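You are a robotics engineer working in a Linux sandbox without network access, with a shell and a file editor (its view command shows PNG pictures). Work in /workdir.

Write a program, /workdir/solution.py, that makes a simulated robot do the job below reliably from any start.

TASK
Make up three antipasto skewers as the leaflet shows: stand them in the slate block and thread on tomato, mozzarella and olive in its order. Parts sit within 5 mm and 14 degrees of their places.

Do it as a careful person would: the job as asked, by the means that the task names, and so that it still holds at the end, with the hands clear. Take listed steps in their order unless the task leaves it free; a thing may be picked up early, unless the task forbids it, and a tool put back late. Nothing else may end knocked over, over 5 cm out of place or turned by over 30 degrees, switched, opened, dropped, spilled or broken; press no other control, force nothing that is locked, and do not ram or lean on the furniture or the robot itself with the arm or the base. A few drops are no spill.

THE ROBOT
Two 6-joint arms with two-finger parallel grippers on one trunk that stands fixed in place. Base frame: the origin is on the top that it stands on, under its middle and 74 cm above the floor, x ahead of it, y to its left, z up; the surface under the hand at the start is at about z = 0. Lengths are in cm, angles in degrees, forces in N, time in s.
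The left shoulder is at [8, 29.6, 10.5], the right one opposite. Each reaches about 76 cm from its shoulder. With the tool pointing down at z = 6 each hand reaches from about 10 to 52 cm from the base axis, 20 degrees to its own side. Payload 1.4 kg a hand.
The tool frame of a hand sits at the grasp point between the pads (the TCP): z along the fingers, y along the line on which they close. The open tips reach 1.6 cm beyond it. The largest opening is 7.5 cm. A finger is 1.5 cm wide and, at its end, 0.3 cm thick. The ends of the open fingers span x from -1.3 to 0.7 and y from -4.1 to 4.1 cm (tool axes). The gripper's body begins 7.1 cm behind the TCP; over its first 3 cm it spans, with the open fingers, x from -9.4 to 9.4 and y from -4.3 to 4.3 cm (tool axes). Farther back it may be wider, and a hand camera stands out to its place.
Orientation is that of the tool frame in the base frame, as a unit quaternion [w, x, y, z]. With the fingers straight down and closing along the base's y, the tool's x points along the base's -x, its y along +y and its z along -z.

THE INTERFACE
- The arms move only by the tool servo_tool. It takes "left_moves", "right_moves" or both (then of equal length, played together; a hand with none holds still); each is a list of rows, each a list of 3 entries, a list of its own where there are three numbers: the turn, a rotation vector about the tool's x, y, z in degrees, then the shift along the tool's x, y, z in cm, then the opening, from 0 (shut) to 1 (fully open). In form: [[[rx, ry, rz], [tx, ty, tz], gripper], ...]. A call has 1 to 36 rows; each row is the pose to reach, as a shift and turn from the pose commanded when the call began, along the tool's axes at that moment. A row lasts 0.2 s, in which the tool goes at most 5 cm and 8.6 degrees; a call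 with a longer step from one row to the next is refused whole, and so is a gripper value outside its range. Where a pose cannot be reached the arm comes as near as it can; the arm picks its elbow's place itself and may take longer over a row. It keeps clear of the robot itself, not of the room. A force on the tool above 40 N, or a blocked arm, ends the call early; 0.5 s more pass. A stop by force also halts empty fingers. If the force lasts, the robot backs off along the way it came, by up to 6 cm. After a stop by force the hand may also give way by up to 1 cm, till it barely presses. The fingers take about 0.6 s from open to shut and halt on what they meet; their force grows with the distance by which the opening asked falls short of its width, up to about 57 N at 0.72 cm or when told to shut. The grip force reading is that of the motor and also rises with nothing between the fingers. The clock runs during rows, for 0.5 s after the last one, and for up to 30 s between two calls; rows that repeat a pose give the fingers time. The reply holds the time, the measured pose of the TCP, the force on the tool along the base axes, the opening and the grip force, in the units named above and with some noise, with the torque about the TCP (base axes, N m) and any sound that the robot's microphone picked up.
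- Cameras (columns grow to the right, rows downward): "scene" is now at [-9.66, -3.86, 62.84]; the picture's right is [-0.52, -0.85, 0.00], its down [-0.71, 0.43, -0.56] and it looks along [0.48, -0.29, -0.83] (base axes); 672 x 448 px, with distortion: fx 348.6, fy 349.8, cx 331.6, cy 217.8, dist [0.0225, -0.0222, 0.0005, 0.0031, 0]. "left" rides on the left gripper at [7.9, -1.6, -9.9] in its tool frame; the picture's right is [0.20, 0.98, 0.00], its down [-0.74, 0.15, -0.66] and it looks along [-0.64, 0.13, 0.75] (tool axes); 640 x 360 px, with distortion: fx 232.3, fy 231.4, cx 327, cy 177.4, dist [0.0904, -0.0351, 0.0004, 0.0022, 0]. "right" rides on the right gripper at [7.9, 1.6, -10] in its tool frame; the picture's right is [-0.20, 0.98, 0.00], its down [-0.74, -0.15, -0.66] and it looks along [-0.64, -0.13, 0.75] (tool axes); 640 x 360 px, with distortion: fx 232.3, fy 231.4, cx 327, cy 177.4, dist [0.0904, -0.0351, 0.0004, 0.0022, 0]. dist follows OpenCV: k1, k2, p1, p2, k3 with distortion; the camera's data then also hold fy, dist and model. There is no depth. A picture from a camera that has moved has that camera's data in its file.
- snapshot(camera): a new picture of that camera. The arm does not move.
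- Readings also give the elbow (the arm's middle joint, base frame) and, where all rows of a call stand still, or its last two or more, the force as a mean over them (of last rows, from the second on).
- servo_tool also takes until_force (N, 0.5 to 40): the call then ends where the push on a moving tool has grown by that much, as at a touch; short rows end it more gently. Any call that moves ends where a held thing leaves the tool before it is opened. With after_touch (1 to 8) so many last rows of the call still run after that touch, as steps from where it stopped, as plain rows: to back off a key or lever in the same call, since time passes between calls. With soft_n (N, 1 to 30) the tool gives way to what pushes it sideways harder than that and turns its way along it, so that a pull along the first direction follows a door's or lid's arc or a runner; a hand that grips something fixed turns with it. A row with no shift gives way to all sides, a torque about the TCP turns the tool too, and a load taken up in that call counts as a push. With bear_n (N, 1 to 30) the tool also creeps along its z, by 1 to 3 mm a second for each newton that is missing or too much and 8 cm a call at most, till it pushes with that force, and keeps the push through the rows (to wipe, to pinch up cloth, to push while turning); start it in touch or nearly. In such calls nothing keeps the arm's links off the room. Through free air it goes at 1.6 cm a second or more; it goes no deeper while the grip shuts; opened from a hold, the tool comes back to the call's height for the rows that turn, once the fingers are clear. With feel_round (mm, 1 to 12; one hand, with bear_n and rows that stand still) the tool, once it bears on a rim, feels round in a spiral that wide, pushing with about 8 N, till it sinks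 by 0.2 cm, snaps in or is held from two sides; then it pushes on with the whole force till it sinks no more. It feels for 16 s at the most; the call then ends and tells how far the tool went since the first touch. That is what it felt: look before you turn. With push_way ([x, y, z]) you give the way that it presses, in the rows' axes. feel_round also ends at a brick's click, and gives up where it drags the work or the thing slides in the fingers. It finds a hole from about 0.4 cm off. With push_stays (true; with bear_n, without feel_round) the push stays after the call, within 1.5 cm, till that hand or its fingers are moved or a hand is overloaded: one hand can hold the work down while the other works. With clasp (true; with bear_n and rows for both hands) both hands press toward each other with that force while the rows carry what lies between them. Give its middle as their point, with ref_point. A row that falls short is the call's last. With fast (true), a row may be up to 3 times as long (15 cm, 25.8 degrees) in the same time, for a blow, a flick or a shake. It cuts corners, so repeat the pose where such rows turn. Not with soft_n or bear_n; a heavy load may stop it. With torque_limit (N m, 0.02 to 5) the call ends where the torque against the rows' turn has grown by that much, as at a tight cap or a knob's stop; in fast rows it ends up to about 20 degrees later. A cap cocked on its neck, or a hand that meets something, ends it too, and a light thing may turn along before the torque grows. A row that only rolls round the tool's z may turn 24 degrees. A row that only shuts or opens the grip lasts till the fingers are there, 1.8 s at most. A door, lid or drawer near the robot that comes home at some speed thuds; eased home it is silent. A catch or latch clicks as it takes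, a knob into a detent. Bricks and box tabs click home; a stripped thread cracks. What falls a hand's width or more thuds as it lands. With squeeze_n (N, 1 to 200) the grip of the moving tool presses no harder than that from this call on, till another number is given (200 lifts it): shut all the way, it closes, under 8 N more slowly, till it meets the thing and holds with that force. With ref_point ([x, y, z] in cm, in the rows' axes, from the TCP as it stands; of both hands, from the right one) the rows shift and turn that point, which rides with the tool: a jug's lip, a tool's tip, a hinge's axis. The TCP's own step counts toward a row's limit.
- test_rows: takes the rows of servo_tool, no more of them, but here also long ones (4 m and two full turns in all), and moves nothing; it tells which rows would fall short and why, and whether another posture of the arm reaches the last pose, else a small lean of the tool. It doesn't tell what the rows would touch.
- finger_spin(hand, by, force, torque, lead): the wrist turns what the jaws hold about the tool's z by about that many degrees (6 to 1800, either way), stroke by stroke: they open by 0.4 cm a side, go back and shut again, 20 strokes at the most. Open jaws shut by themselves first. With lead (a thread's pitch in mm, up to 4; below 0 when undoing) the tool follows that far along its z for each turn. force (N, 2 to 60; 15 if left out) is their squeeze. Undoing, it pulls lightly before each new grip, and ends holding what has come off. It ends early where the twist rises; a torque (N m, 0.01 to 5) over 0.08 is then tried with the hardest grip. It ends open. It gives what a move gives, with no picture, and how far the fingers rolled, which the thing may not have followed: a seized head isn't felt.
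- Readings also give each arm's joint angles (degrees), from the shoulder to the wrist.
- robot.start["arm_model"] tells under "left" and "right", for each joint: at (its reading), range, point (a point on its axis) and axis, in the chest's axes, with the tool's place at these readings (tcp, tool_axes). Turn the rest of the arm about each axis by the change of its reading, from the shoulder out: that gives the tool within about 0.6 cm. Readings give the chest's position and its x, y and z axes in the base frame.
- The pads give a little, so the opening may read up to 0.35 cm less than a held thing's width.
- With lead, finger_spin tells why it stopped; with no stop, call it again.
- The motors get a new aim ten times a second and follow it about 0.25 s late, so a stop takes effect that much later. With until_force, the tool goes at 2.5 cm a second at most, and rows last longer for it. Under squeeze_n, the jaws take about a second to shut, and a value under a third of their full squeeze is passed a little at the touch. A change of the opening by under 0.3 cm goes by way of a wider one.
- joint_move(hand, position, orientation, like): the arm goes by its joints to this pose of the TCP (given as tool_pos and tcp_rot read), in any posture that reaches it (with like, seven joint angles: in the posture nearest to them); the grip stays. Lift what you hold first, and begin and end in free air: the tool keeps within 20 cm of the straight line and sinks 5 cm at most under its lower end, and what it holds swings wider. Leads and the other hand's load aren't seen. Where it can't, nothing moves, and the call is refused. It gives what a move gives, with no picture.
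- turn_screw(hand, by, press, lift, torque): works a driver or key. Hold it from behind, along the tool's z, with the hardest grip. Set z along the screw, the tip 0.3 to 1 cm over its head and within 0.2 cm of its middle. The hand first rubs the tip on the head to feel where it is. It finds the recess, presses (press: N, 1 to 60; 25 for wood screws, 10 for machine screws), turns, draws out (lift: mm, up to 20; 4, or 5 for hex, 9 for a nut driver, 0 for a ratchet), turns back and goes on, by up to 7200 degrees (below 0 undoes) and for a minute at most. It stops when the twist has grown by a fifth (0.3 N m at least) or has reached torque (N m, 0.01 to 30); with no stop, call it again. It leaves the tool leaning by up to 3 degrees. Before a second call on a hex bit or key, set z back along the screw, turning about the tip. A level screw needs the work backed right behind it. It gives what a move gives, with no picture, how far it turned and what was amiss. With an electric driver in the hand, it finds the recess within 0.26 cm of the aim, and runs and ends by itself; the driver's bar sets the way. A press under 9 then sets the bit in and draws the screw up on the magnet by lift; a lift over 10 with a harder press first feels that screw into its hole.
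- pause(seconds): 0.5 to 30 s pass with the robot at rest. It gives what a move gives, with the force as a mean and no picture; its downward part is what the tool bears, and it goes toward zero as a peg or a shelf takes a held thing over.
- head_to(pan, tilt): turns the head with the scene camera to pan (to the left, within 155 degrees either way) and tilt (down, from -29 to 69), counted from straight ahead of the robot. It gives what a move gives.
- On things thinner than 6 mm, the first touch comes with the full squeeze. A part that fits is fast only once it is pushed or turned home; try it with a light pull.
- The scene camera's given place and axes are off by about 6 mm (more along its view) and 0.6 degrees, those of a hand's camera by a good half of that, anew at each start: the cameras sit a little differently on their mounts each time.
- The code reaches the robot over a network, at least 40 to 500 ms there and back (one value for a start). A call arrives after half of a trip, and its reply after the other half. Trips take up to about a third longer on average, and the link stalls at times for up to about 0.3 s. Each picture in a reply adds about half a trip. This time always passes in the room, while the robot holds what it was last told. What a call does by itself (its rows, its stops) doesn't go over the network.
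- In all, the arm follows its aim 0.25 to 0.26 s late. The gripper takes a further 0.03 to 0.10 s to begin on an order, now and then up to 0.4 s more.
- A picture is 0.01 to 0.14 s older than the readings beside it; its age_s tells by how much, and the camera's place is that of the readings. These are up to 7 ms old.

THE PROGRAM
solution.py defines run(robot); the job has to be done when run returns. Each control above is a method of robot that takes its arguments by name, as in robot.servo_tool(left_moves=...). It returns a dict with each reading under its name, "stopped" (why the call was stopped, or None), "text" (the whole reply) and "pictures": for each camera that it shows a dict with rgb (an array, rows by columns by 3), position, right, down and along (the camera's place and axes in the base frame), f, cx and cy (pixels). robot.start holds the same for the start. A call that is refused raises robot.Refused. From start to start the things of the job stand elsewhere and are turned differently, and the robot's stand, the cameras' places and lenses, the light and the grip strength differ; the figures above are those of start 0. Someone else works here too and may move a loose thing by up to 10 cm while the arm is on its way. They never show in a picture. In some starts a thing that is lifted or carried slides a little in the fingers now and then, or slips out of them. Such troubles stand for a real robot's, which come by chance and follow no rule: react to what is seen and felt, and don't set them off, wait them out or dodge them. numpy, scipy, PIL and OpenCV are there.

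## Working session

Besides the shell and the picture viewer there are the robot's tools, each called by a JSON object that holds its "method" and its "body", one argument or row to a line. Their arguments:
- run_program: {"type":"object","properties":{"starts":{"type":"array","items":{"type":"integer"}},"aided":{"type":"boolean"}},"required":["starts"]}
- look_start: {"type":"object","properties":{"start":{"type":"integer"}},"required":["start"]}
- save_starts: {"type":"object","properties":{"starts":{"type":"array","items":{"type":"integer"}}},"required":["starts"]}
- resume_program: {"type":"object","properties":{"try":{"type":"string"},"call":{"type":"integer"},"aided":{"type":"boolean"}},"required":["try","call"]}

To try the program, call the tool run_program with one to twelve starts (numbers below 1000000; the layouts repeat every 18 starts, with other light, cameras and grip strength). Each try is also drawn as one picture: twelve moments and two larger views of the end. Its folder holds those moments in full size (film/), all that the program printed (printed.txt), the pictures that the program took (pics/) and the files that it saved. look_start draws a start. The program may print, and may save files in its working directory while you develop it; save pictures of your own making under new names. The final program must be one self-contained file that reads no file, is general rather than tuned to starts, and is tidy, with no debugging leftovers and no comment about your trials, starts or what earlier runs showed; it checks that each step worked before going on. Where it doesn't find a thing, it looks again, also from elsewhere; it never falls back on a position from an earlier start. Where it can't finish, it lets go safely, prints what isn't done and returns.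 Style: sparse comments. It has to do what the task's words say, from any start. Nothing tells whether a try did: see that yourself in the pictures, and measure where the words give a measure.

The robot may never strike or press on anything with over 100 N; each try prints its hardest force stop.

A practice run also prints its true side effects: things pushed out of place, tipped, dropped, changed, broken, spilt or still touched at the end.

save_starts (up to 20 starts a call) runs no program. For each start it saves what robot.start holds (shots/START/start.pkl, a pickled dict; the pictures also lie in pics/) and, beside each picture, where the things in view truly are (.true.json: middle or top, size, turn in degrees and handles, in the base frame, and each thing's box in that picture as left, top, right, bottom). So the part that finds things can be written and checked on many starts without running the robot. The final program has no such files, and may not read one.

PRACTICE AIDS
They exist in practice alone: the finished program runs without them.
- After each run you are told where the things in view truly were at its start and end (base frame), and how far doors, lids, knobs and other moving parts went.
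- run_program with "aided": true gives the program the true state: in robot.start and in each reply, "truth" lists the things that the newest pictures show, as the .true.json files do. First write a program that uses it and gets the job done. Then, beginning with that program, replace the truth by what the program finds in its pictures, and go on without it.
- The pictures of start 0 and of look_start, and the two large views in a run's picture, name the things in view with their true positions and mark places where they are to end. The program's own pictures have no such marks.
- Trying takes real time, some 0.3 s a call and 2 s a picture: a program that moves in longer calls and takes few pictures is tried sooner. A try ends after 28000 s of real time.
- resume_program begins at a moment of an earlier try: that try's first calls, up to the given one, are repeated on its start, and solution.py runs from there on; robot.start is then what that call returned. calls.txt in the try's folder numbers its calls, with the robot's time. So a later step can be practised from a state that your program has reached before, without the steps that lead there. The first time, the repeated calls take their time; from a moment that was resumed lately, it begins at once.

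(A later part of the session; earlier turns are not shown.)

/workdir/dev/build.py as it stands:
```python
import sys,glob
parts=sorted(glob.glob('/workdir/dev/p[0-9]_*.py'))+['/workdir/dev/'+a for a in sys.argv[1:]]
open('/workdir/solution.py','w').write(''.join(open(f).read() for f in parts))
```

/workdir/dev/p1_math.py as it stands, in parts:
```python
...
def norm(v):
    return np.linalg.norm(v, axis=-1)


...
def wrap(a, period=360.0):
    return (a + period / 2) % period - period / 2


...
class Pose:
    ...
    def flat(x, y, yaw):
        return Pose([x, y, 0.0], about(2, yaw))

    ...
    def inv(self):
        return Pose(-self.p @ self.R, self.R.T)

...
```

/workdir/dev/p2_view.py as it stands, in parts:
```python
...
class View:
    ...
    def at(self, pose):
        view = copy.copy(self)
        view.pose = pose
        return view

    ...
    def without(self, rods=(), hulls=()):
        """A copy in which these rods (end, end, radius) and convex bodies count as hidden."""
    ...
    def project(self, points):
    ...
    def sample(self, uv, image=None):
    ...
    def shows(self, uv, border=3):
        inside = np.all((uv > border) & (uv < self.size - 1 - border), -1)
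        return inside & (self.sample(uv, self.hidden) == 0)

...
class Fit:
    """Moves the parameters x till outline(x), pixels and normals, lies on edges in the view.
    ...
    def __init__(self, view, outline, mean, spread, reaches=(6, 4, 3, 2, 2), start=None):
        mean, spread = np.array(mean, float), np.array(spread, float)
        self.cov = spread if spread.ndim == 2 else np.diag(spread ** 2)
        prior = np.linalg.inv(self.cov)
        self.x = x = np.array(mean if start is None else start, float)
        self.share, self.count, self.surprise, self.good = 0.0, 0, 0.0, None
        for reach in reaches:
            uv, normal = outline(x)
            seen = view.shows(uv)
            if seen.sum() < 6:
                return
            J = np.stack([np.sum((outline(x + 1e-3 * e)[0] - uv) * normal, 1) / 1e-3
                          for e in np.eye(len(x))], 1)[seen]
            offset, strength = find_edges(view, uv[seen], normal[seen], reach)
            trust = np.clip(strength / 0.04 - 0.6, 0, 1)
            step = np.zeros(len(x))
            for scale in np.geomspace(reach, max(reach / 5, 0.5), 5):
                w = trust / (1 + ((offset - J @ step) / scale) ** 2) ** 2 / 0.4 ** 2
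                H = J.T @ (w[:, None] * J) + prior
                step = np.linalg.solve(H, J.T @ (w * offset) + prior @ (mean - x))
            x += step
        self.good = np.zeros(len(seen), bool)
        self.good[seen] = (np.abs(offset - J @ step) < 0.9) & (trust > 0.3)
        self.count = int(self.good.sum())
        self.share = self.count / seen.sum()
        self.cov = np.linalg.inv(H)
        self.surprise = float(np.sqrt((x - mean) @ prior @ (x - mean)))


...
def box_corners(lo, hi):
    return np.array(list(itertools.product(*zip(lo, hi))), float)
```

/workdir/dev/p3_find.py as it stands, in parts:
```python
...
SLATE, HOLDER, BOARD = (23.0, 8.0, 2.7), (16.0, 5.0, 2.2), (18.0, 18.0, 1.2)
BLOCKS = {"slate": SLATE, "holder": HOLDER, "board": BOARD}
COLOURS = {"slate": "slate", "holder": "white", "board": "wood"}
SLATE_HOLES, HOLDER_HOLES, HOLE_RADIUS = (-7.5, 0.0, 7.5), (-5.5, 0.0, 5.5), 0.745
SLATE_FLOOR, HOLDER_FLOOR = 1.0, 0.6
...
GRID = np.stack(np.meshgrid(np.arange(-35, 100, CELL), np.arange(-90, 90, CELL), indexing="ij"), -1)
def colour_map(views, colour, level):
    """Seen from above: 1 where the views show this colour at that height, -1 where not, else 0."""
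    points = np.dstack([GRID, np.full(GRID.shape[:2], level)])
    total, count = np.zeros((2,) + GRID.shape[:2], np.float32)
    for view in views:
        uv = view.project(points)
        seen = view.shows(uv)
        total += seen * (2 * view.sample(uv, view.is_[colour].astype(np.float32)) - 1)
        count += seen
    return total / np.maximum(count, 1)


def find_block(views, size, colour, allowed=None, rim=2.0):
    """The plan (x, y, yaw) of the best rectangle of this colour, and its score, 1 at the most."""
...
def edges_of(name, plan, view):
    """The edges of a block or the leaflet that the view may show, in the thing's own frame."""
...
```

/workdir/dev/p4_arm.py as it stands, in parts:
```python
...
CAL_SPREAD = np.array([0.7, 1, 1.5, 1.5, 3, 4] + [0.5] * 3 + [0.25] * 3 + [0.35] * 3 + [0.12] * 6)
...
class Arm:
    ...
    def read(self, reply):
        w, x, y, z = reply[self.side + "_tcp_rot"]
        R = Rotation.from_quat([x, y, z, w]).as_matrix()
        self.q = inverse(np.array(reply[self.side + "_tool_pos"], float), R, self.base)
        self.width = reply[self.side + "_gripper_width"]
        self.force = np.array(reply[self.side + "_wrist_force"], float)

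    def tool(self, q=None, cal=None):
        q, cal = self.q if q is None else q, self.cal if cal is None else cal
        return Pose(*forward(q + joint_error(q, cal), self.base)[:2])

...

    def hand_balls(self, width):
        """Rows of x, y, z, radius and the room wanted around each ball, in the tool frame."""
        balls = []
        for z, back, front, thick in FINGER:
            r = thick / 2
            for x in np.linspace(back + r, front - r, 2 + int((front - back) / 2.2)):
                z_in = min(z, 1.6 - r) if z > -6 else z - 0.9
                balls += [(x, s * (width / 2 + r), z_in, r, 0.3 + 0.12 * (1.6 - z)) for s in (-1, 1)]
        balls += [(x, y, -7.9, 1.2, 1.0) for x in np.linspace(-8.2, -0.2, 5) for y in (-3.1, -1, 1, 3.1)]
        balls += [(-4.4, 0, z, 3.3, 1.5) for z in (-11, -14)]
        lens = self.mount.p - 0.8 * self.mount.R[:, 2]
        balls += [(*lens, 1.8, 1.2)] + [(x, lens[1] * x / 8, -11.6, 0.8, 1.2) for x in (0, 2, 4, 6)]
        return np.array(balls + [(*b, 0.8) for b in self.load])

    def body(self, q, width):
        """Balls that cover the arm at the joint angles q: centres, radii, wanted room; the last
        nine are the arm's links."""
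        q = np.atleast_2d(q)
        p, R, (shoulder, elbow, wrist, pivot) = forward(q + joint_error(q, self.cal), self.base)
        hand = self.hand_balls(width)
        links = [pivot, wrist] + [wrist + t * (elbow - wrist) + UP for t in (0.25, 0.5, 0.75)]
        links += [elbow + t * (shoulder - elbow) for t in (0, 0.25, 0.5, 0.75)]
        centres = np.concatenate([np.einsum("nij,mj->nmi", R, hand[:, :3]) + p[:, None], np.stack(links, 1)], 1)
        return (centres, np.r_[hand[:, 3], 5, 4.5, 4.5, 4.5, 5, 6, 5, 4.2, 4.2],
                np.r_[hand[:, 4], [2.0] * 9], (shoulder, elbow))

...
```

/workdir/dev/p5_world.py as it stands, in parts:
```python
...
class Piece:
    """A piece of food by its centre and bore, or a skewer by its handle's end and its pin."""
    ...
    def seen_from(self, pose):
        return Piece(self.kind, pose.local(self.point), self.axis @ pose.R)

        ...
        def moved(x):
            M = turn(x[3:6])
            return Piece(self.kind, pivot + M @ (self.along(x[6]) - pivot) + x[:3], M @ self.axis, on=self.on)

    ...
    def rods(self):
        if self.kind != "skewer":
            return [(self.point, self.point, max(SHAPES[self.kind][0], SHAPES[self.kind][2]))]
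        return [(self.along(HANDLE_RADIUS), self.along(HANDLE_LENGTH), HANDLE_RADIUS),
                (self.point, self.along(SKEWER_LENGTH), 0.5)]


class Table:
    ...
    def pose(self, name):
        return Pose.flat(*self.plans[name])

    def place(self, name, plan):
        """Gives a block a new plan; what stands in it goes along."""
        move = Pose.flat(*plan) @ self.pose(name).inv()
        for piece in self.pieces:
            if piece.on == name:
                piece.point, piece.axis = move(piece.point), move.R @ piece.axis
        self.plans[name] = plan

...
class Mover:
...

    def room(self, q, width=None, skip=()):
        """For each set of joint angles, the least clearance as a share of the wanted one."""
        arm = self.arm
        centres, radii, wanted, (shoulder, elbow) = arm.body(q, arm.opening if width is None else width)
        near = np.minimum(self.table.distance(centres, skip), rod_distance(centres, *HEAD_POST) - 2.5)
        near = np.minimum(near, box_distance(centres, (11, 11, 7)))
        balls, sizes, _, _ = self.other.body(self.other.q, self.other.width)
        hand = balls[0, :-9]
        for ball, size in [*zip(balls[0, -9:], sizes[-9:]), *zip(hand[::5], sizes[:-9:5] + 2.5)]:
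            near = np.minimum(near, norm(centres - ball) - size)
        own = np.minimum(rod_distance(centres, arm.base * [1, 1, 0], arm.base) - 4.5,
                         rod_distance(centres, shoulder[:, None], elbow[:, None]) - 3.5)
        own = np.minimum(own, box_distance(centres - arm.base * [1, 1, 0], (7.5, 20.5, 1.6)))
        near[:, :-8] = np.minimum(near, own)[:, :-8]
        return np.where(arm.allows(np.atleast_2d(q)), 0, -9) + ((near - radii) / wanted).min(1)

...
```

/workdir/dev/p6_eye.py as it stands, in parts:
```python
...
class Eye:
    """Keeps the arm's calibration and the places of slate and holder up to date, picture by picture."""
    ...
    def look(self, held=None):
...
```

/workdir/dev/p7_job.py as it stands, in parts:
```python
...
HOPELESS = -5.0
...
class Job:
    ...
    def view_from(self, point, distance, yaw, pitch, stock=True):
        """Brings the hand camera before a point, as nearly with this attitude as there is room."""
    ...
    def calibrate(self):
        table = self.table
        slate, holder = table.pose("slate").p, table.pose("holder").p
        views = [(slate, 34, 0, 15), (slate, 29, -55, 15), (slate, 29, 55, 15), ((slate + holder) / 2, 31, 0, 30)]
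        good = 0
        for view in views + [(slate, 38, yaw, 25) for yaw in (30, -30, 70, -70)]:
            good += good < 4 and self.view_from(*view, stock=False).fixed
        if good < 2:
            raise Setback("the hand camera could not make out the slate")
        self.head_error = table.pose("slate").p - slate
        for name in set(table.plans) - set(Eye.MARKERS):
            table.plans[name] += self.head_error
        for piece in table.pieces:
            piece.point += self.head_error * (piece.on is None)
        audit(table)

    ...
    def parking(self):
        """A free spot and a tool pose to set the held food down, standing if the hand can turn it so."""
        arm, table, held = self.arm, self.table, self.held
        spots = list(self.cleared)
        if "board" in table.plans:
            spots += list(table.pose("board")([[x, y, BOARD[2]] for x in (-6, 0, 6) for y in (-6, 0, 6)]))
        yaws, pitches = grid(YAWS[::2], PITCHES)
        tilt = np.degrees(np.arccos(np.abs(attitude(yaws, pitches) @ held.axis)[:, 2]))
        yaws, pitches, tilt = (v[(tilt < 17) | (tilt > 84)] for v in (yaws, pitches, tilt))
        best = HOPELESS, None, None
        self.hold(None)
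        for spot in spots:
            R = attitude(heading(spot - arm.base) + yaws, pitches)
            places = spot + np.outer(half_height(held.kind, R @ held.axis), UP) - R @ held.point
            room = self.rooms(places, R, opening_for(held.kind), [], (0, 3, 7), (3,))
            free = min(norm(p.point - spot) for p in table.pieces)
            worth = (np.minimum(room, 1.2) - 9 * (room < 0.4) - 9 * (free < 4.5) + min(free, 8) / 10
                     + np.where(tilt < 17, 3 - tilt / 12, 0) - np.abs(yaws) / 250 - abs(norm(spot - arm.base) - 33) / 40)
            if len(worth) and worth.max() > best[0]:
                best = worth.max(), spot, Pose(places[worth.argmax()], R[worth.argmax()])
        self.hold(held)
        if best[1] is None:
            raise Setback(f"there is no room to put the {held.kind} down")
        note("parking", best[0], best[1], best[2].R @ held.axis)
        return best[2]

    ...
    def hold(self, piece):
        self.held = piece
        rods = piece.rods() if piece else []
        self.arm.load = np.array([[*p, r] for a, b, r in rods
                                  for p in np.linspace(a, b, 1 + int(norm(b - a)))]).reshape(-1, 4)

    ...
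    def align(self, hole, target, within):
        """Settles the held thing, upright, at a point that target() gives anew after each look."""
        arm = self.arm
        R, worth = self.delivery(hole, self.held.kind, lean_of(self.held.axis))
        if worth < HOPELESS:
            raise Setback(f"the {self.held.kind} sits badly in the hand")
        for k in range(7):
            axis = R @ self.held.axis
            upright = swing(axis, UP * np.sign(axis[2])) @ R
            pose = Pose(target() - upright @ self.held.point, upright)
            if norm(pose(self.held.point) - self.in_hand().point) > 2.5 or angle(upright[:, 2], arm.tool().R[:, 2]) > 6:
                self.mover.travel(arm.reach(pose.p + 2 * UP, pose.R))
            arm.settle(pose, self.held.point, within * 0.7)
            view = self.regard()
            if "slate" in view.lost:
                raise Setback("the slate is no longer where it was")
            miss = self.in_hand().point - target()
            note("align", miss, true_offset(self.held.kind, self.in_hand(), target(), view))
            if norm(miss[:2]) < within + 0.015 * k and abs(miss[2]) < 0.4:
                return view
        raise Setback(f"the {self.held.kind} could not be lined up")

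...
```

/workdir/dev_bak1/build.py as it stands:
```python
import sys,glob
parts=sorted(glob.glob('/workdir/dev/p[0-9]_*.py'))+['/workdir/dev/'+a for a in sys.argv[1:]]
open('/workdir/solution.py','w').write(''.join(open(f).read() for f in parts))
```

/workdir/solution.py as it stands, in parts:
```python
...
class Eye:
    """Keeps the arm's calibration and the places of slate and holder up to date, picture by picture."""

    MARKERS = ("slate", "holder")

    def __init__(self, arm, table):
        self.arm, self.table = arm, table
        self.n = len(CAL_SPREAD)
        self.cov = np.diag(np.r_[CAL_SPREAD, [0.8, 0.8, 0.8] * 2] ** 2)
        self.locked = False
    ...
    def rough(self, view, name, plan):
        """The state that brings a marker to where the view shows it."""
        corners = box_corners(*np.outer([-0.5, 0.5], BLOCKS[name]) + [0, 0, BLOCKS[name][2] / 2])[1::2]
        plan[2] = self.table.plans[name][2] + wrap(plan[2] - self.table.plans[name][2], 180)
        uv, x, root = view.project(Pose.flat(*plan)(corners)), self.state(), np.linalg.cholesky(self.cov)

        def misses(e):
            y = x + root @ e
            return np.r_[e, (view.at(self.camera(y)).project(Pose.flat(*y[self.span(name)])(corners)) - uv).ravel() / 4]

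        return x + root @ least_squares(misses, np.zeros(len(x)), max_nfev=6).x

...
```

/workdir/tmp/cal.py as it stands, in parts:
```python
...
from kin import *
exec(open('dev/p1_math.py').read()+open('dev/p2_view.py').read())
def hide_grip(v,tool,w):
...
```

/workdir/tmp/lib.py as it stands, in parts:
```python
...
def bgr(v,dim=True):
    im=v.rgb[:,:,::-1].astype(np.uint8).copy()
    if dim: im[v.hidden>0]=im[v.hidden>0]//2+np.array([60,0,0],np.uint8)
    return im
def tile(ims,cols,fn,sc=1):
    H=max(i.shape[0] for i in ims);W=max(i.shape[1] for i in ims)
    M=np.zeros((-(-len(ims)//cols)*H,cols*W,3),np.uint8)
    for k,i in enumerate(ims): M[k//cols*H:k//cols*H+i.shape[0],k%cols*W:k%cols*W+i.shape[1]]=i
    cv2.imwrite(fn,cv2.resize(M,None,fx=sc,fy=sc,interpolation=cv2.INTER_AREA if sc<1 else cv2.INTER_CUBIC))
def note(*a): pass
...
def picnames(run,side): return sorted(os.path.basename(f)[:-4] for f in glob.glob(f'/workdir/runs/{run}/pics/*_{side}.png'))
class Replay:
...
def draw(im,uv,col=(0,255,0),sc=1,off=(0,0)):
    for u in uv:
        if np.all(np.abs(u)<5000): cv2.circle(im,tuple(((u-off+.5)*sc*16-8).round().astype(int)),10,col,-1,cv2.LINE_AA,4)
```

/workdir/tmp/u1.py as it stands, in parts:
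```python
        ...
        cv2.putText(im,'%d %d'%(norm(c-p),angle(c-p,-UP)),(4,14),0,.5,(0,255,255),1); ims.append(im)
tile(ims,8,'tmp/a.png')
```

{"method": "run_program", "body": {
  "starts": [0,2,6,9],
  "aided": true
}}

```text
start 0: the program ran to its end; ended at 67 s after 38 calls; force stops 0; side effects: sk skewer1 is still touched; picture: runs/014_start0/film.png
truly, at the start (base frame, cm): cherry tomato middle [10.0, -1.1, 1.3], turned -43.0 degrees; mozzarella ball middle [40.8, -20.7, 1.3], turned 137.0 degrees; pitted olive middle [32.0, -12.2, 1.4], turned 120.0 degrees; buffet skewer middle [52.7, -43.5, 7.3], turned -45.0 degrees; pitted olive middle [19.8, -23.2, 1.4], turned 9.0 degrees; mozzarella ball middle [4.8, -14.0, 1.3], turned -89.0 degrees; cherry tomato middle [25.7, -35.1, 1.3], turned 53.0 degrees; buffet skewer middle [56.6, -47.4, 7.3], turned -45.0 degrees; cherry tomato middle [25.4, 5.4, 1.3], turned 105.0 degrees; mozzarella ball middle [33.2, -2.8, 1.3], turned -59.0 degrees; pitted olive middle [9.6, -16.0, 1.4], turned -54.0 degrees; slate block middle [36.4, -27.2, 1.4], turned -45.0 degrees; mozzarella tub middle [38.0, 30.9, 3.8], turned -54.0 degrees; green olives jar middle [27.9, 42.1, 8.0], turned -38.0 degrees; leaflet middle [59.9, -15.3, 13.3], turned -49.0 degrees; beech board middle [21.2, -8.5, 0.6], turned -45.0 degrees
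truly, at the end (base frame, cm): buffet skewer middle [48.8, -39.6, 7.3], turned -45.0 degrees; cherry tomato middle [10.0, -1.1, 1.3], turned -43.0 degrees; mozzarella ball middle [40.8, -20.7, 1.3], turned 137.0 degrees; pitted olive middle [32.0, -12.2, 1.4], turned 120.0 degrees; buffet skewer middle [53.7, -43.6, 23.7], turned -47.0 degrees; pitted olive middle [19.8, -23.2, 1.4], turned 9.0 degrees; mozzarella ball middle [4.8, -14.0, 1.3], turned -89.0 degrees; cherry tomato middle [25.7, -35.1, 1.3], turned 53.0 degrees; buffet skewer middle [56.6, -47.4, 7.3], turned -45.0 degrees; cherry tomato middle [25.4, 5.4, 1.3], turned 105.0 degrees; mozzarella ball middle [33.2, -2.8, 1.3], turned -59.0 degrees; pitted olive middle [9.6, -16.0, 1.4], turned -54.0 degrees; green olives jar middle [27.9, 42.1, 8.0], turned -38.0 degrees; mozzarella tub middle [38.0, 30.9, 3.8], turned -54.0 degrees; leaflet middle [59.9, -15.3, 13.3], turned -49.0 degrees; slate block middle [36.4, -27.2, 1.4], turned -45.0 degrees

start 2: the program ran to its end; ended at 59 s after 37 calls; force stops 0; side effects: sk skewer0 is still touched; picture: runs/014_start2/film.png
truly, at the start (base frame, cm): cherry tomato middle [42.3, -13.9, 1.3], turned 142.0 degrees; mozzarella ball middle [13.2, 3.5, 1.3], turned 167.0 degrees; pitted olive middle [19.1, -11.9, 2.6], turned 40.0 degrees; buffet skewer middle [52.7, -43.5, 7.3], turned -45.0 degrees; pitted olive middle [35.9, -10.7, 1.1], turned 156.0 degrees; mozzarella ball middle [10.2, -16.7, 1.3], turned -103.0 degrees; cherry tomato middle [32.2, -1.6, 1.3], turned -136.0 degrees; buffet skewer middle [56.6, -47.4, 7.3], turned -45.0 degrees; cherry tomato middle [29.1, 3.3, 1.3], turned -138.0 degrees; mozzarella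 ball middle [18.4, -23.1, 1.3], turned -180.0 degrees; pitted olive middle [4.7, -12.4, 1.4], turned -178.0 degrees; mozzarella tub middle [38.0, 30.9, 3.8], turned -54.0 degrees; slate block middle [36.4, -27.2, 1.4], turned -45.0 degrees; green olives jar middle [27.9, 42.1, 8.0], turned -38.0 degrees; beech board middle [21.2, -8.5, 0.6], turned -45.0 degrees; leaflet middle [65.1, -7.5, 13.3], turned -56.0 degrees
truly, at the end (base frame, cm): buffet skewer middle [49.4, -39.9, 24.4], turned -46.0 degrees; cherry tomato middle [42.3, -13.9, 1.3], turned 142.0 degrees; mozzarella ball middle [13.2, 3.5, 1.3], turned 167.0 degrees; pitted olive middle [19.1, -11.9, 2.6], turned 40.0 degrees; buffet skewer middle [52.7, -43.5, 7.3], turned -45.0 degrees; pitted olive middle [35.9, -10.7, 1.1], turned 156.0 degrees; mozzarella ball middle [10.2, -16.7, 1.3], turned -103.0 degrees; cherry tomato middle [32.2, -1.6, 1.3], turned -136.0 degrees; buffet skewer middle [56.6, -47.4, 7.3], turned -45.0 degrees; cherry tomato middle [29.1, 3.3, 1.3], turned -138.0 degrees; mozzarella ball middle [18.4, -23.1, 1.3], turned -180.0 degrees; pitted olive middle [4.7, -12.4, 1.4], turned -178.0 degrees; green olives jar middle [27.9, 42.1, 8.0], turned -38.0 degrees; mozzarella tub middle [38.0, 30.9, 3.8], turned -54.0 degrees; slate block middle [36.4, -27.2, 1.4], turned -45.0 degrees; leaflet middle [65.1, -7.5, 13.3], turned -56.0 degrees

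start 6: the program ran to its end; ended at 170 s after 86 calls; force stops 0; side effects: none; picture: runs/014_start6/film.png
truly, at the start (base frame, cm): buffet skewer middle [24.0, 14.8, 7.3], turned -135.0 degrees; cherry tomato middle [52.1, 41.6, 2.5], turned -104.0 degrees; mozzarella ball middle [65.7, 38.3, 1.3], turned -56.0 degrees; pitted olive middle [45.6, 18.7, 1.4], turned -101.0 degrees; buffet skewer middle [20.2, 11.0, 7.3], turned -135.0 degrees; pitted olive middle [33.3, 9.1, 1.4], turned -138.0 degrees; mozzarella ball middle [40.3, 15.6, 1.3], turned 73.0 degrees; cherry tomato middle [52.2, 29.4, 1.3], turned 115.0 degrees; buffet skewer middle [16.3, 7.1, 7.3], turned -135.0 degrees; cherry tomato middle [36.2, 46.1, 1.3], turned 53.0 degrees; mozzarella ball middle [41.6, 21.7, 1.3], turned 60.0 degrees; pitted olive middle [40.1, 42.9, 1.4], turned 82.0 degrees; balsamic bottle middle [25.4, -42.4, 11.8], turned -132.0 degrees; leaflet middle [60.6, 5.9, 13.3], turned -130.0 degrees; beech board middle [54.4, 47.2, 0.6], turned -126.0 degrees; slate block middle [36.4, 27.2, 1.4], turned -135.0 degrees
truly, at the end (base frame, cm): buffet skewer middle [24.0, 14.8, 7.3], turned -135.0 degrees; cherry tomato middle [52.1, 41.6, 2.5], turned -104.0 degrees; mozzarella ball middle [65.7, 38.3, 1.3], turned -56.0 degrees; pitted olive middle [45.6, 18.7, 1.4], turned -101.0 degrees; buffet skewer middle [20.2, 11.0, 7.3], turned -135.0 degrees; pitted olive middle [33.3, 9.1, 1.4], turned -138.0 degrees; mozzarella ball middle [40.3, 15.6, 1.3], turned 73.0 degrees; cherry tomato middle [52.2, 29.4, 1.3], turned 115.0 degrees; buffet skewer middle [16.3, 7.1, 7.3], turned -135.0 degrees; cherry tomato middle [36.2, 46.1, 1.3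], turned 53.0 degrees; mozzarella ball middle [41.6, 21.7, 1.3], turned 60.0 degrees; pitted olive middle [40.1, 42.9, 1.4], turned 82.0 degrees; balsamic bottle middle [25.4, -42.4, 11.8], turned -132.0 degrees; slate block middle [36.4, 27.2, 1.4], turned -135.0 degrees

start 9: the program ran to its end; ended at 66 s after 37 calls; force stops 0; side effects: sk skewer0 is still touched; picture: runs/014_start9/film.png
truly, at the start (base frame, cm): cherry tomato middle [31.8, -5.3, 1.3], turned 117.0 degrees; mozzarella ball middle [48.1, -22.1, 1.3], turned 170.0 degrees; pitted olive middle [26.0, -32.2, 1.4], turned -151.0 degrees; pitted olive middle [37.5, -39.0, 1.4], turned -94.0 degrees; mozzarella ball middle [34.2, -35.5, 1.3], turned -144.0 degrees; cherry tomato middle [13.6, -2.5, 1.3], turned 22.0 degrees; buffet skewer middle [56.6, -47.4, 7.3], turned -45.0 degrees; cherry tomato middle [38.7, -13.9, 1.3], turned 11.0 degrees; mozzarella ball middle [11.0, -17.5, 1.3], turned -83.0 degrees; pitted olive middle [28.5, 1.5, 1.4], turned 102.0 degrees; slate block middle [36.4, -27.2, 1.4], turned -45.0 degrees; mozzarella tub middle [38.0, 30.9, 3.8], turned -54.0 degrees; green olives jar middle [27.9, 42.1, 8.0], turned -38.0 degrees; leaflet middle [54.6, -5.8, 13.3], turned -45.0 degrees; beech board middle [21.3, -9.6, 0.6], turned -46.0 degrees
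truly, at the end (base frame, cm): buffet skewer middle [49.8, -39.3, 23.9], turned -46.0 degrees; cherry tomato middle [31.8, -5.3, 1.3], turned 117.0 degrees; mozzarella ball middle [48.1, -22.1, 1.3], turned 170.0 degrees; pitted olive middle [26.0, -32.2, 1.4], turned -151.0 degrees; buffet skewer middle [52.7, -43.5, 7.3], turned -45.0 degrees; pitted olive middle [37.5, -39.0, 1.4], turned -94.0 degrees; mozzarella ball middle [34.2, -35.5, 1.3], turned -144.0 degrees; cherry tomato middle [13.6, -2.5, 1.3], turned 22.0 degrees; buffet skewer middle [56.6, -47.4, 7.3], turned -45.0 degrees; cherry tomato middle [38.7, -13.9, 1.3], turned 11.0 degrees; mozzarella ball middle [11.0, -17.5, 1.3], turned -83.0 degrees; pitted olive middle [28.5, 1.5, 1.4], turned 102.0 degrees; green olives jar middle [27.9, 42.1, 8.0], turned -38.0 degrees; mozzarella tub middle [38.0, 30.9, 3.8], turned -54.0 degrees; slate block middle [36.4, -27.2, 1.4], turned -45.0 degrees; leaflet middle [54.6, -5.8, 13.3], turned -45.0 degrees
```

```bash
cd /workdir; for s in 0 6; do cut -c1-220 runs/014_start$s/out.txt | head -90; done
```

```text
8 find leaflet [ 59.   -15.5  -49.25] 0.84 [ 58.27 -15.93 -48.43] 0.78 93
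8 find slate [ 34.5 -27.  136. ] 0.82 [ 34.85 -27.1  134.43] 0.87 177
14 find leaflet [ 59.5  -15.5  -49.25] 0.84 [ 58.27 -15.93 -48.43] 0.78 93
14 find holder [ 50.5 -43.5 136. ] 0.75 [ 50.59 -43.39 134.36] 0.77 81
14 find board [20. -9. 44.] 0.9 [20.83 -9.61 44.89] 0.94 101
16     look [(173, 172), (54, 54)] 2.3 True []
18     look [(116, 109), (27, 20)] 2.8 True []
20     look [(179, 179), (88, 87)] 0.9 True []
22     look [(117, 117), (62, 62)] 2.4 True []
22       audit slate [0.08 0.04] -0.4 board [ 1.26 -1.17] -0.1 [3, 3, 3]
22   grasp skewer [ 56.5  -47.46   0.6 ] room 1.09 lean 35.0 yaw -30.0 1.63
22   grasp skewer [ 52.64 -43.54   0.6 ] room 1.32 lean 20.0 yaw 0.0 2.16
22   grasp skewer [ 48.78 -39.63   0.6 ] room 1.38 lean 20.0 yaw 0.0 2.16
22   grasp skewer [ 52.64 -43.54   0.6 ] room 1.32 lean 20.0 yaw 0.0 2.16
24     look [(0, 0), (14, 14)] 0.8 True []
24       audit slate [ 0.12 -0.01] -0.3 leaflet [ 0.67 -0.1 ] 0.1 [3, 3, 3]
24 there skewer 33 1.0 True [ 0.05 -0.01  0.03] (array([ 52.7, -43.5,   7.3]), 0)
26     look [(0, 0), (15, 15)] 1.6 True []
26       audit slate [ 0.13 -0.05] -0.2 leaflet [ 0.63 -0.08] 0.5 [3, 3, 3]
32     look [(0, 0), (11, 11)] 0.7 False []
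32   regard skewer 0.98 41 moved [ 0.07  0.16 -0.14] depth -0.17 at [2.92 0.04 8.74] 0.21 bore 
32 SETBACK the skewer sits badly in the hand
33 SETBACK the skewer sits badly in the hand
34 SETBACK the skewer sits badly in the hand
35 SETBACK the skewer sits badly in the hand
36 SETBACK the skewer sits badly in the hand
37 SETBACK the skewer sits badly in the hand
38 Traceback (most recent call last):
  File "solution.py", line 1566, in run
    Job(SPY).run()
    ~~~~~~~~~~~~^^
  File "solution.py", line 1513, in run
    self.place(kind, hole)
    ~~~~~~~~~~^^^^^^^^^^^^
  File "solution.py", line 1506, in place
    raise Setback(f"the {kind} could not be put in place")
<run_path>.Setback: the skewer could not be put in place

38 cpu 13.273460532 pictures 12
8 find leaflet [  61.5    6.  -129.5] 0.8 [  60.45    6.25 -130.87] 0.98 118
8 find slate [35.5 27.  44. ] 0.83 [35.62 27.17 45.13] 0.97 197
14 find leaflet [  61.    6. -129.] 0.78 [  60.44    6.25 -130.88] 0.98 117
14 find holder [20.  11.5 44. ] 0.78 [19.55 11.08 45.  ] 0.94 99
14 find board [53.5 47.  52. ] 0.84 [54.4  47.54 52.86] 0.84 152
16     look [(164, 106), (11, 7)] 6.0 False []
18     look [(163, 87), (87, 53)] 10.1 False []
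20     look [(161, 161), (0, 0)] 1.1 True []
22     look [(157, 154), (78, 48)] 2.2 True []
24     look [(202, 200), (11, 7)] 1.3 True []
26     look [(173, 173), (38, 19)] 2.3 True []
26       audit slate [-0.28  0.11] -0.1 board [0.5  0.48] -1.1 [3, 3, 3]
26   grasp skewer [15.22  7.92  0.6 ] room 1.31 lean 20.0 yaw 10.0 2.12
26   grasp skewer [19.1  11.82  0.6 ] room 1.43 lean 20.0 yaw 0.0 2.16
26   grasp skewer [22.98 15.71  0.6 ] room 1.52 lean 20.0 yaw 0.0 2.16
26   grasp skewer [19.1  11.82  0.6 ] room 1.43 lean 20.0 yaw 0.0 2.16
28     look [(134, 134), (88, 53)] 3.6 True []
28       audit slate [-0.23  0.09] -0.0 leaflet [1.21 0.24] -0.3 [3, 4, 3]
28 there skewer 15 0.45 True [-0.03  0.08 -0.02] (array([20.2, 11. ,  7.3]), 0)
28 SETBACK the skewer is no longer where it was
36       audit slate [-0.23  0.09] -0.0 [3, 4, 3]
36   grasp skewer [15.25  7.92  0.6 ] room 1.31 lean 20.0 yaw 10.0 2.12
36   grasp skewer [19.13 11.82  0.6 ] room 1.43 lean 20.0 yaw 0.0 2.16
36   grasp skewer [23.01 15.71  0.6 ] room 1.52 lean 20.0 yaw 0.0 2.16
36   grasp skewer [23.01 15.71  0.6 ] room 1.52 lean 20.0 yaw 0.0 2.16
38     look [(197, 196), (58, 37)] 2.3 True []
38       audit slate [-0.24  0.1 ] -0.0 leaflet [1.13 0.18] -0.6 [3, 4, 3]
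38 there skewer 16 0.48 True [-0.18 -0.15 -0.  ] (array([24. , 14.8,  7.3]), 0)
38 SETBACK the skewer is no longer where it was
46       audit slate [-0.24  0.1 ] -0.0 [3, 4, 3]
46   grasp skewer [15.22  7.94  0.6 ] room 1.31 lean 20.0 yaw 10.0 2.12
46   grasp skewer [19.1  11.84  0.6 ] room 1.43 lean 20.0 yaw 0.0 2.16
46   grasp skewer [22.99 15.73  0.6 ] room 1.52 lean 20.0 yaw 0.0 2.16
46   grasp skewer [15.22  7.94  0.6 ] room 1.31 lean 20.0 yaw 10.0 2.12
48     look [(83, 83), (88, 51)] 1.8 True []
48       audit slate [-0.24  0.1 ] -0.0 [3, 4, 3]
48 there skewer 14 0.42 True [ 0.01  0.13 -0.04] (array([16.3,  7.1,  7.3]), 0)
48 SETBACK the skewer is no longer where it was
56       audit slate [-0.24  0.1 ] -0.0 [3, 4, 3]
56   grasp skewer [15.22  7.95  0.6 ] room 1.31 lean 20.0 yaw 10.0 2.12
56   grasp skewer [19.1  11.85  0.6 ] room 1.43 lean 20.0 yaw 0.0 2.16
56   grasp skewer [22.98 15.74  0.6 ] room 1.52 lean 20.0 yaw 0.0 2.16
56   grasp skewer [19.1  11.85  0.6 ] room 1.43 lean 20.0 yaw 0.0 2.16
58     look [(137, 137), (88, 56)] 1.8 True []
58       audit slate [-0.22  0.09] -0.0 leaflet [1.2  0.24] -0.4 [3, 4, 3]
58 there skewer 15 0.45 True [-0.05  0.08 -0.04] (array([20.2, 11. ,  7.3]), 0)
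58 SETBACK the skewer is no longer where it was
66       audit slate [-0.22  0.09] -0.0 [3, 4, 3]
66   grasp skewer [15.23  7.95  0.6 ] room 1.31 lean 20.0 yaw 10.0 2.12
66   grasp skewer [19.11 11.85  0.6 ] room 1.43 lean 20.0 yaw 0.0 2.16
66   grasp skewer [22.99 15.74  0.6 ] room 1.52 lean 20.0 yaw 0.0 2.16
66   grasp skewer [22.99 15.74  0.6 ] room 1.52 lean 20.0 yaw 0.0 2.16
68     look [(199, 198), (57, 36)] 0.8 True []
68       audit slate [-0.22  0.1 ] 0.0 leaflet [1.15 0.17] -0.6 [3, 4, 3]
68 there skewer 15 0.45 True [-0.22 -0.12 -0.07] (array([24. , 14.8,  7.3]), 0)
68 SETBACK the skewer is no longer where it was
76       audit slate [-0.22  0.1 ] 0.0 [3, 4, 3]
76   grasp skewer [15.23  7.96  0.6 ] room 1.31 lean 20.0 yaw 10.0 2.12
76   grasp skewer [19.11 11.85  0.6 ] room 1.43 lean 20.0 yaw 0.0 2.16
76   grasp skewer [22.99 15.75  0.6 ] room 1.52 lean 20.0 yaw 0.0 2.16
76   grasp skewer [15.23  7.96  0.6 ] room 1.31 lean 20.0 yaw 10.0 2.12
78     look [(84, 84), (89, 50)] 1.5 True []
78       audit slate [-0.21  0.1 ] -0.0 [3, 4, 3]
78 there skewer 16 0.48 True [0.03 0.11 0.  ] (array([16.3,  7.1,  7.3]), 0)
78 SETBACK the skewer is no longer where it was
86       audit slate [-0.21  0.1 ] -0.0 [3, 4, 3]
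86 Traceback (most recent call last):
  File "solution.py", line 1566, in run
    Job(SPY).run()
    ~~~~~~~~~~~~^^
  File "solution.py", line 1513, in run
    self.place(kind, hole)
    ~~~~~~~~~~^^^^^^^^^^^^
  File "solution.py", line 1506, in place
    raise Setback(f"the {kind} could not be put in place")
<run_path>.Setback: the skewer could not be put in place

86 cpu 44.714280142 pictures 29
```

```bash
cd /workdir; cat > tmp/u3.py <<'E'
from lib import *
run='014_start6'; r=Replay(run); arm=Arm(r,'left'); table=Table()
table.plans={'slate':np.array([35.62,27.17,45.13]),'holder':np.array([19.55,11.08,45.])}
eye=Eye(arm,table); ims=[]
for n in picnames(run,'left')[1:7]:
    r.name=n; v=arm.look(); im=bgr(v)
    for name in Eye.MARKERS:
        P=table.pose(name); draw(im,v.project(P(edges_of(name,table.plans[name],v)[0])),(0,0,255))
    plan,score=find_block([v],SLATE,'slate',norm(GRID-table.plans['slate'][:2])<26); print(plan,score)
    draw(im,v.project(Pose.flat(*plan)(edges_of('slate',plan,v)[0])),(0,255,0))
    ims.append(im)
tile(ims,2,'tmp/a.png')
E
PYTHONPATH=$PYTHONPATH:tmp python3 tmp/u3.py
```

```text
[37. 27. 44.] 0.736046552658081
[36.5 28.  44. ] 0.6235965490341187
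[37.  27.5 44. ] 0.8389531373977661
[35.5 27.  44. ] 0.618013858795166
[36.5 26.5 44. ] 0.7805001735687256
[36.  28.5 44. ] 0.5990027785301208
```

View /workdir/tmp/a.png

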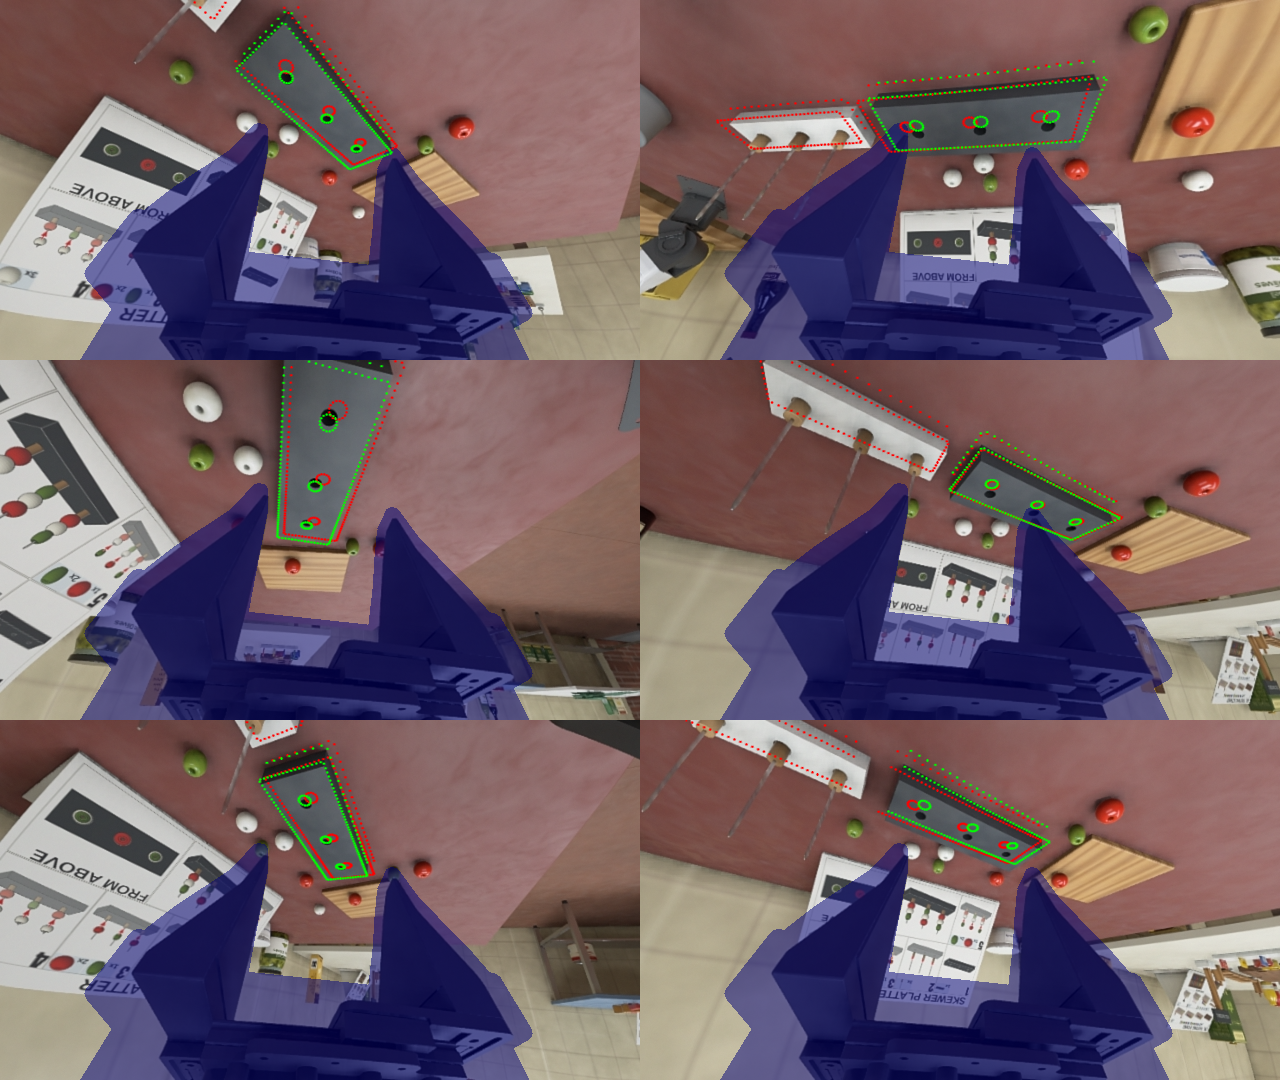

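```bash
cd /workdir; python3 - <<'E'
def sub(f,a,b,n=1):
    s=open(f).read(); assert s.count(a)>=1,(f,a); open(f,'w').write(s.replace(a,b,n))
f='dev/p3_find.py'
sub(f,'''    """Seen from above: 1 where the views show this colour at that height, -1 where not, else 0."""
    points = np.dstack([GRID, np.full(GRID.shape[:2], level)])
''','''    """Seen from above: 1 where the views show a block of this colour and height, -1 where not, else 0."""
    top, foot = (np.dstack([GRID, np.full(GRID.shape[:2], z)]) for z in (level, 0.3))
''')
sub(f,'''        uv = view.project(points)
        seen = view.shows(uv)
        total += seen * (2 * view.sample(uv, view.is_[colour].astype(np.float32)) - 1)
''','''        uv = view.project(top)
        seen = view.shows(uv)
        bare = view.sample(view.project(foot), (view.is_["table"] & ~view.is_[colour]).astype(np.float32))
        total += seen * (2 * view.sample(uv, view.is_[colour].astype(np.float32)) * (1 - bare) - 1)
''')
f='dev/p2_view.py'
sub(f,'self.share, self.count, self.surprise, self.good = 0.0, 0, 0.0, None','self.seen, self.count, self.share, self.surprise = 0, 0, 0.0, 0.0')
sub(f,'''        self.good = np.zeros(len(seen), bool)
        self.good[seen] = (np.abs(offset - J @ step) < 0.9) & (trust > 0.3)
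        self.count = int(self.good.sum())
        self.share = self.count / seen.sum()
''','''        self.seen, self.count = int(seen.sum()), int(np.sum((np.abs(offset - J @ step) < 0.9) & (trust > 0.3)))
        self.share = self.count / self.seen
''')
f='dev/p4_arm.py'
sub(f,'''    def hand_balls(self, width):''','''    def hand_balls(self, width, laden):''')
sub(f,'[(*b, 0.8) for b in self.load])','[(*b, 0.8) for b in self.load if laden])')
sub(f,'def body(self, q, width):','def body(self, q, width, laden=True):')
sub(f,'hand = self.hand_balls(width)','hand = self.hand_balls(width, laden)')
f='dev/p5_world.py'
sub(f,'def room(self, q, width=None, skip=()):\n        """For each set of joint angles, the least clearance as a share of the wanted one."""','def room(self, q, width=None, skip=()):\n        """For each set of joint angles, the least clearance as a share of the wanted one: of the\n        hand as it is, or of the empty hand with this opening."""')
sub(f,'arm.body(q, arm.opening if width is None else width)','arm.body(q, width or arm.width_to_be(), laden=not width)')
sub(f,'arm.width_to_be()','max(arm.opening, arm.width)')
f='dev/p7_job.py'
sub(f,'''        best = HOPELESS, None, None
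        self.hold(None)
''','''        best = HOPELESS, None, None
''')
sub(f,'''        self.hold(held)
        if best[1]''','''        if best[1]''')
sub(f,'self.view_from(*view, stock=False).fixed','self.view_from(*view, stock=False).sighted["slate"] is True')
sub(f,'if "slate" in view.lost:','if view.sighted["slate"] is False:')
E
cat > dev/p6_eye.py <<'E'


# ---------------------------------------------------------------- measuring with the hand camera

class Eye:
    """Keeps the arm's calibration and the places of slate and holder up to date, picture by picture."""

    MARKERS = ("slate", "holder")

    def __init__(self, arm, table):
        self.arm, self.table = arm, table
        self.n = len(CAL_SPREAD)
        self.cov = np.diag(np.r_[CAL_SPREAD, np.zeros(6)] ** 2)
        self.cov[self.n:, self.n:] = np.kron([[1, 0.8], [0.8, 1]], 0.8 ** 2 * np.eye(3))
        self.locked = set()

    def span(self, name):
        k = self.n + 3 * self.MARKERS.index(name)
        return slice(k, k + 3)

    def forgetting(self, span, spread):
        cov = self.cov.copy()
        cov[span, :] = cov[:, span] = 0
        cov[span, span] = np.diag(np.square(spread))
        return cov

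    def camera(self, x):
        return self.arm.tool(cal=x[:self.n]) @ self.arm.eye(x[:self.n])

    def state(self):
        return np.concatenate([self.arm.cal] + [self.table.plans[name] for name in self.MARKERS])

    def fit(self, view, name, cov, start=None):
        mean = self.state()
        points, tangents = edges_of(name, (mean if start is None else start)[self.span(name)], view)

        def outline(x):
            pose = Pose.flat(*x[self.span(name)])
            return view.at(self.camera(x)).outline(pose(points), tangents @ pose.R.T)

        return Fit(view, outline, mean, cov, (5, 3, 2, 2) if start is None else (8, 6, 4, 3, 2, 2), start)

    def rough(self, view, name, plan, cov):
        """The state that brings a marker to where the view shows it."""
        corners = box_corners(*np.outer([-0.5, 0.5], BLOCKS[name]) + [0, 0, BLOCKS[name][2] / 2])[1::2]
        uv, x, root = view.project(Pose.flat(*plan)(corners)), self.state(), np.linalg.cholesky(cov)

        def misses(e):
            y = x + root @ e
            return np.r_[e, (view.at(self.camera(y)).project(Pose.flat(*y[self.span(name)])(corners)) - uv).ravel() / 4]

        return x + root @ least_squares(misses, np.zeros(len(x)), max_nfev=6).x

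    def search(self, view, name):
        """Fits of a marker from where its colour shows: as it stood, and then as if it had been moved."""
        old = self.table.plans[name]
        plan, score = find_block([view], BLOCKS[name], COLOURS[name], norm(GRID - old[:2]) < 14 + BLOCKS[name][0] / 2)
        yaw = old[2] + wrap(plan[2] - old[2], 180)
        for cov in (self.cov, self.forgetting(self.span(name), [5, 5, 15])) if score > 0.25 else ():
            for slide in ((0, 0), (-1.5, 0), (1.5, 0), (0, -1), (0, 1), (-3, 0), (3, 0), (-5, 0), (5, 0)):
                fit = self.fit(view, name, cov, self.rough(view, name, np.r_[Pose.flat(*plan)([*slide, 0])[:2], yaw], cov))
                if fit.surprise < 5 and fit.count > (30 if cov is self.cov else 60):
                    yield fit

    def sight(self, view, name):
        """Corrects the state by a marker. Tells whether it matched, or None if too little of it shows."""
        view.pose = self.camera(self.state())
        fit = self.fit(view, name, self.cov)
        if fit.seen > 30 and fit.share < 0.88:
            for other in self.search(view, name):
                fit = max(fit, other, key=lambda f: f.count * f.share)
                if fit.share > 0.88:
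                    break
            note("      searched", name, fit.seen, fit.count, fit.x[self.span(name)] - self.table.plans[name])
        note("    sight", name, fit.seen, fit.count, round(fit.surprise, 1)) if fit.seen else None
        if fit.count >= (10 if name in self.locked else 60) and fit.share > 0.78 and fit.surprise < 7:
            self.arm.cal, self.cov = fit.x[:self.n], (fit.cov + fit.cov.T) / 2
            self.locked.add(name)
            for each in self.MARKERS:
                self.table.place(each, fit.x[self.span(each)])
            return True
        return False if fit.seen >= 20 and fit.share < 0.5 else None

    def look(self, held=None):
        arm = self.arm
        arm.cal[15:] = 0
        self.cov = self.forgetting(slice(15, 21), CAL_SPREAD[15:])
        self.cov[:6, :6] += np.eye(6) * 0.02 ** 2
        view = arm.look()
        things = self.table.pieces + ([held.seen_from(arm.tool().inv())] if held else [])
        clear = view.without([rod for thing in things for rod in thing.rods()])
        view.sighted = {name: self.sight(clear, name) for name in self.MARKERS}
        view.pose = self.camera(self.state())
        return view
E
cat > tmp/u4.py <<'E'
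from lib import *
import lib
lib.note=lambda *a: print(*a)
run='014_start6'; r=Replay(run); arm=Arm(r,'left'); table=Table()
table.plans={'slate':np.array([35.62,27.17,45.13]),'holder':np.array([19.55,11.08,45.])}
table.pieces = [Piece("skewer", table.pose("holder")([x, 0, HOLDER_FLOOR]), on="holder") for x in HOLDER_HOLES]
eye=Eye(arm,table)
for n in picnames(run,'left')[1:10]:
    r.name=n; t=time.time(); v=eye.look(); print(v.sighted,table.plans,round(time.time()-t,1))
E
PYTHONPATH=$PYTHONPATH:tmp python3 tmp/u4.py; grep -n "class Replay" -A6 tmp/lib.py >/dev/null; ls tmp/*.py; ls runs/012_start4
```

```text
      searched slate 172 172 [ 0.75  0.27 -0.1 ]
    sight slate 172 172 1.3
    sight holder 14 13 0.2
{'slate': True, 'holder': None} {'slate': array([36.37, 27.44, 45.03]), 'holder': array([20.15, 11.29, 44.92])} 1.2
    sight slate 179 177 1.0
    sight holder 79 78 1.0
{'slate': True, 'holder': True} {'slate': array([36.29, 27.38, 45.06]), 'holder': array([20.06, 11.1 , 45.08])} 0.2
    sight slate 161 161 1.0
{'slate': True, 'holder': None} {'slate': array([36.2 , 27.35, 45.02]), 'holder': array([19.97, 11.08, 45.04])} 0.1
    sight slate 168 162 2.6
    sight holder 84 84 0.2
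{'slate': True, 'holder': True} {'slate': array([36.11, 27.34, 45.08]), 'holder': array([19.89, 11.05, 45.09])} 0.2
    sight slate 203 201 1.5
    sight holder 12 12 0.5
{'slate': True, 'holder': True} {'slate': array([36.17, 27.36, 45.04]), 'holder': array([19.93, 11.09, 45.05])} 0.3
    sight slate 179 175 1.1
    sight holder 41 41 0.7
{'slate': True, 'holder': True} {'slate': array([36.2 , 27.35, 45.05]), 'holder': array([19.96, 11.07, 45.05])} 0.2
    sight slate 137 137 1.8
    sight holder 88 88 1.7
{'slate': True, 'holder': True} {'slate': array([36.14, 27.34, 45.08]), 'holder': array([19.91, 11.05, 45.09])} 0.1
    sight slate 203 202 1.7
    sight holder 71 71 0.7
{'slate': True, 'holder': True} {'slate': array([36.12, 27.35, 45.08]), 'holder': array([19.88, 11.06, 45.07])} 0.1
    sight slate 88 88 1.5
    sight holder 88 88 1.3
{'slate': True, 'holder': True} {'slate': array([36.12, 27.35, 45.08]), 'holder': array([19.88, 11.06, 45.07])} 0.1
tmp/cal.py
tmp/col.py
tmp/dims.py
tmp/fitm.py
tmp/g.py
tmp/lib.py
tmp/t1.py
tmp/t2.py
tmp/t3.py
tmp/t4.py
tmp/t5.py
tmp/t6.py
tmp/t7.py
tmp/t8.py
tmp/t9.py
tmp/tile.py
tmp/u1.py
tmp/u2.py
tmp/u3.py
tmp/u4.py
tmp/z.py
calls.txt
film
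film.png
out.txt
pics
printed.txt
solution.py
survey.pkl
```

```bash
cd /workdir; python3 dev/build.py xbase.py; cat > tmp/sum.py <<'E'
import sys,glob,re
for d in sorted(glob.glob('/workdir/runs/%s_start*'%sys.argv[1]),key=lambda s:int(s.split('start')[1])):
    L=open(d+'/out.txt').read().split('\n')
    print('==',d.split('/')[-1],'placed',sum('PLACED' in l for l in L),[l for l in L if ' cpu ' in l], 'aligns',sum(' align ' in l for l in L))
    for i,l in enumerate(L):
        if re.search(r'SETBACK|SLID|CALL|SOUND|touched|parking|Error|Setback:|PLACED.*False|MOVED|NOT ',l): print('   ',l[:int(sys.argv[2]) if len(sys.argv)>2 else 170])
E
```

```text
(no output)
```

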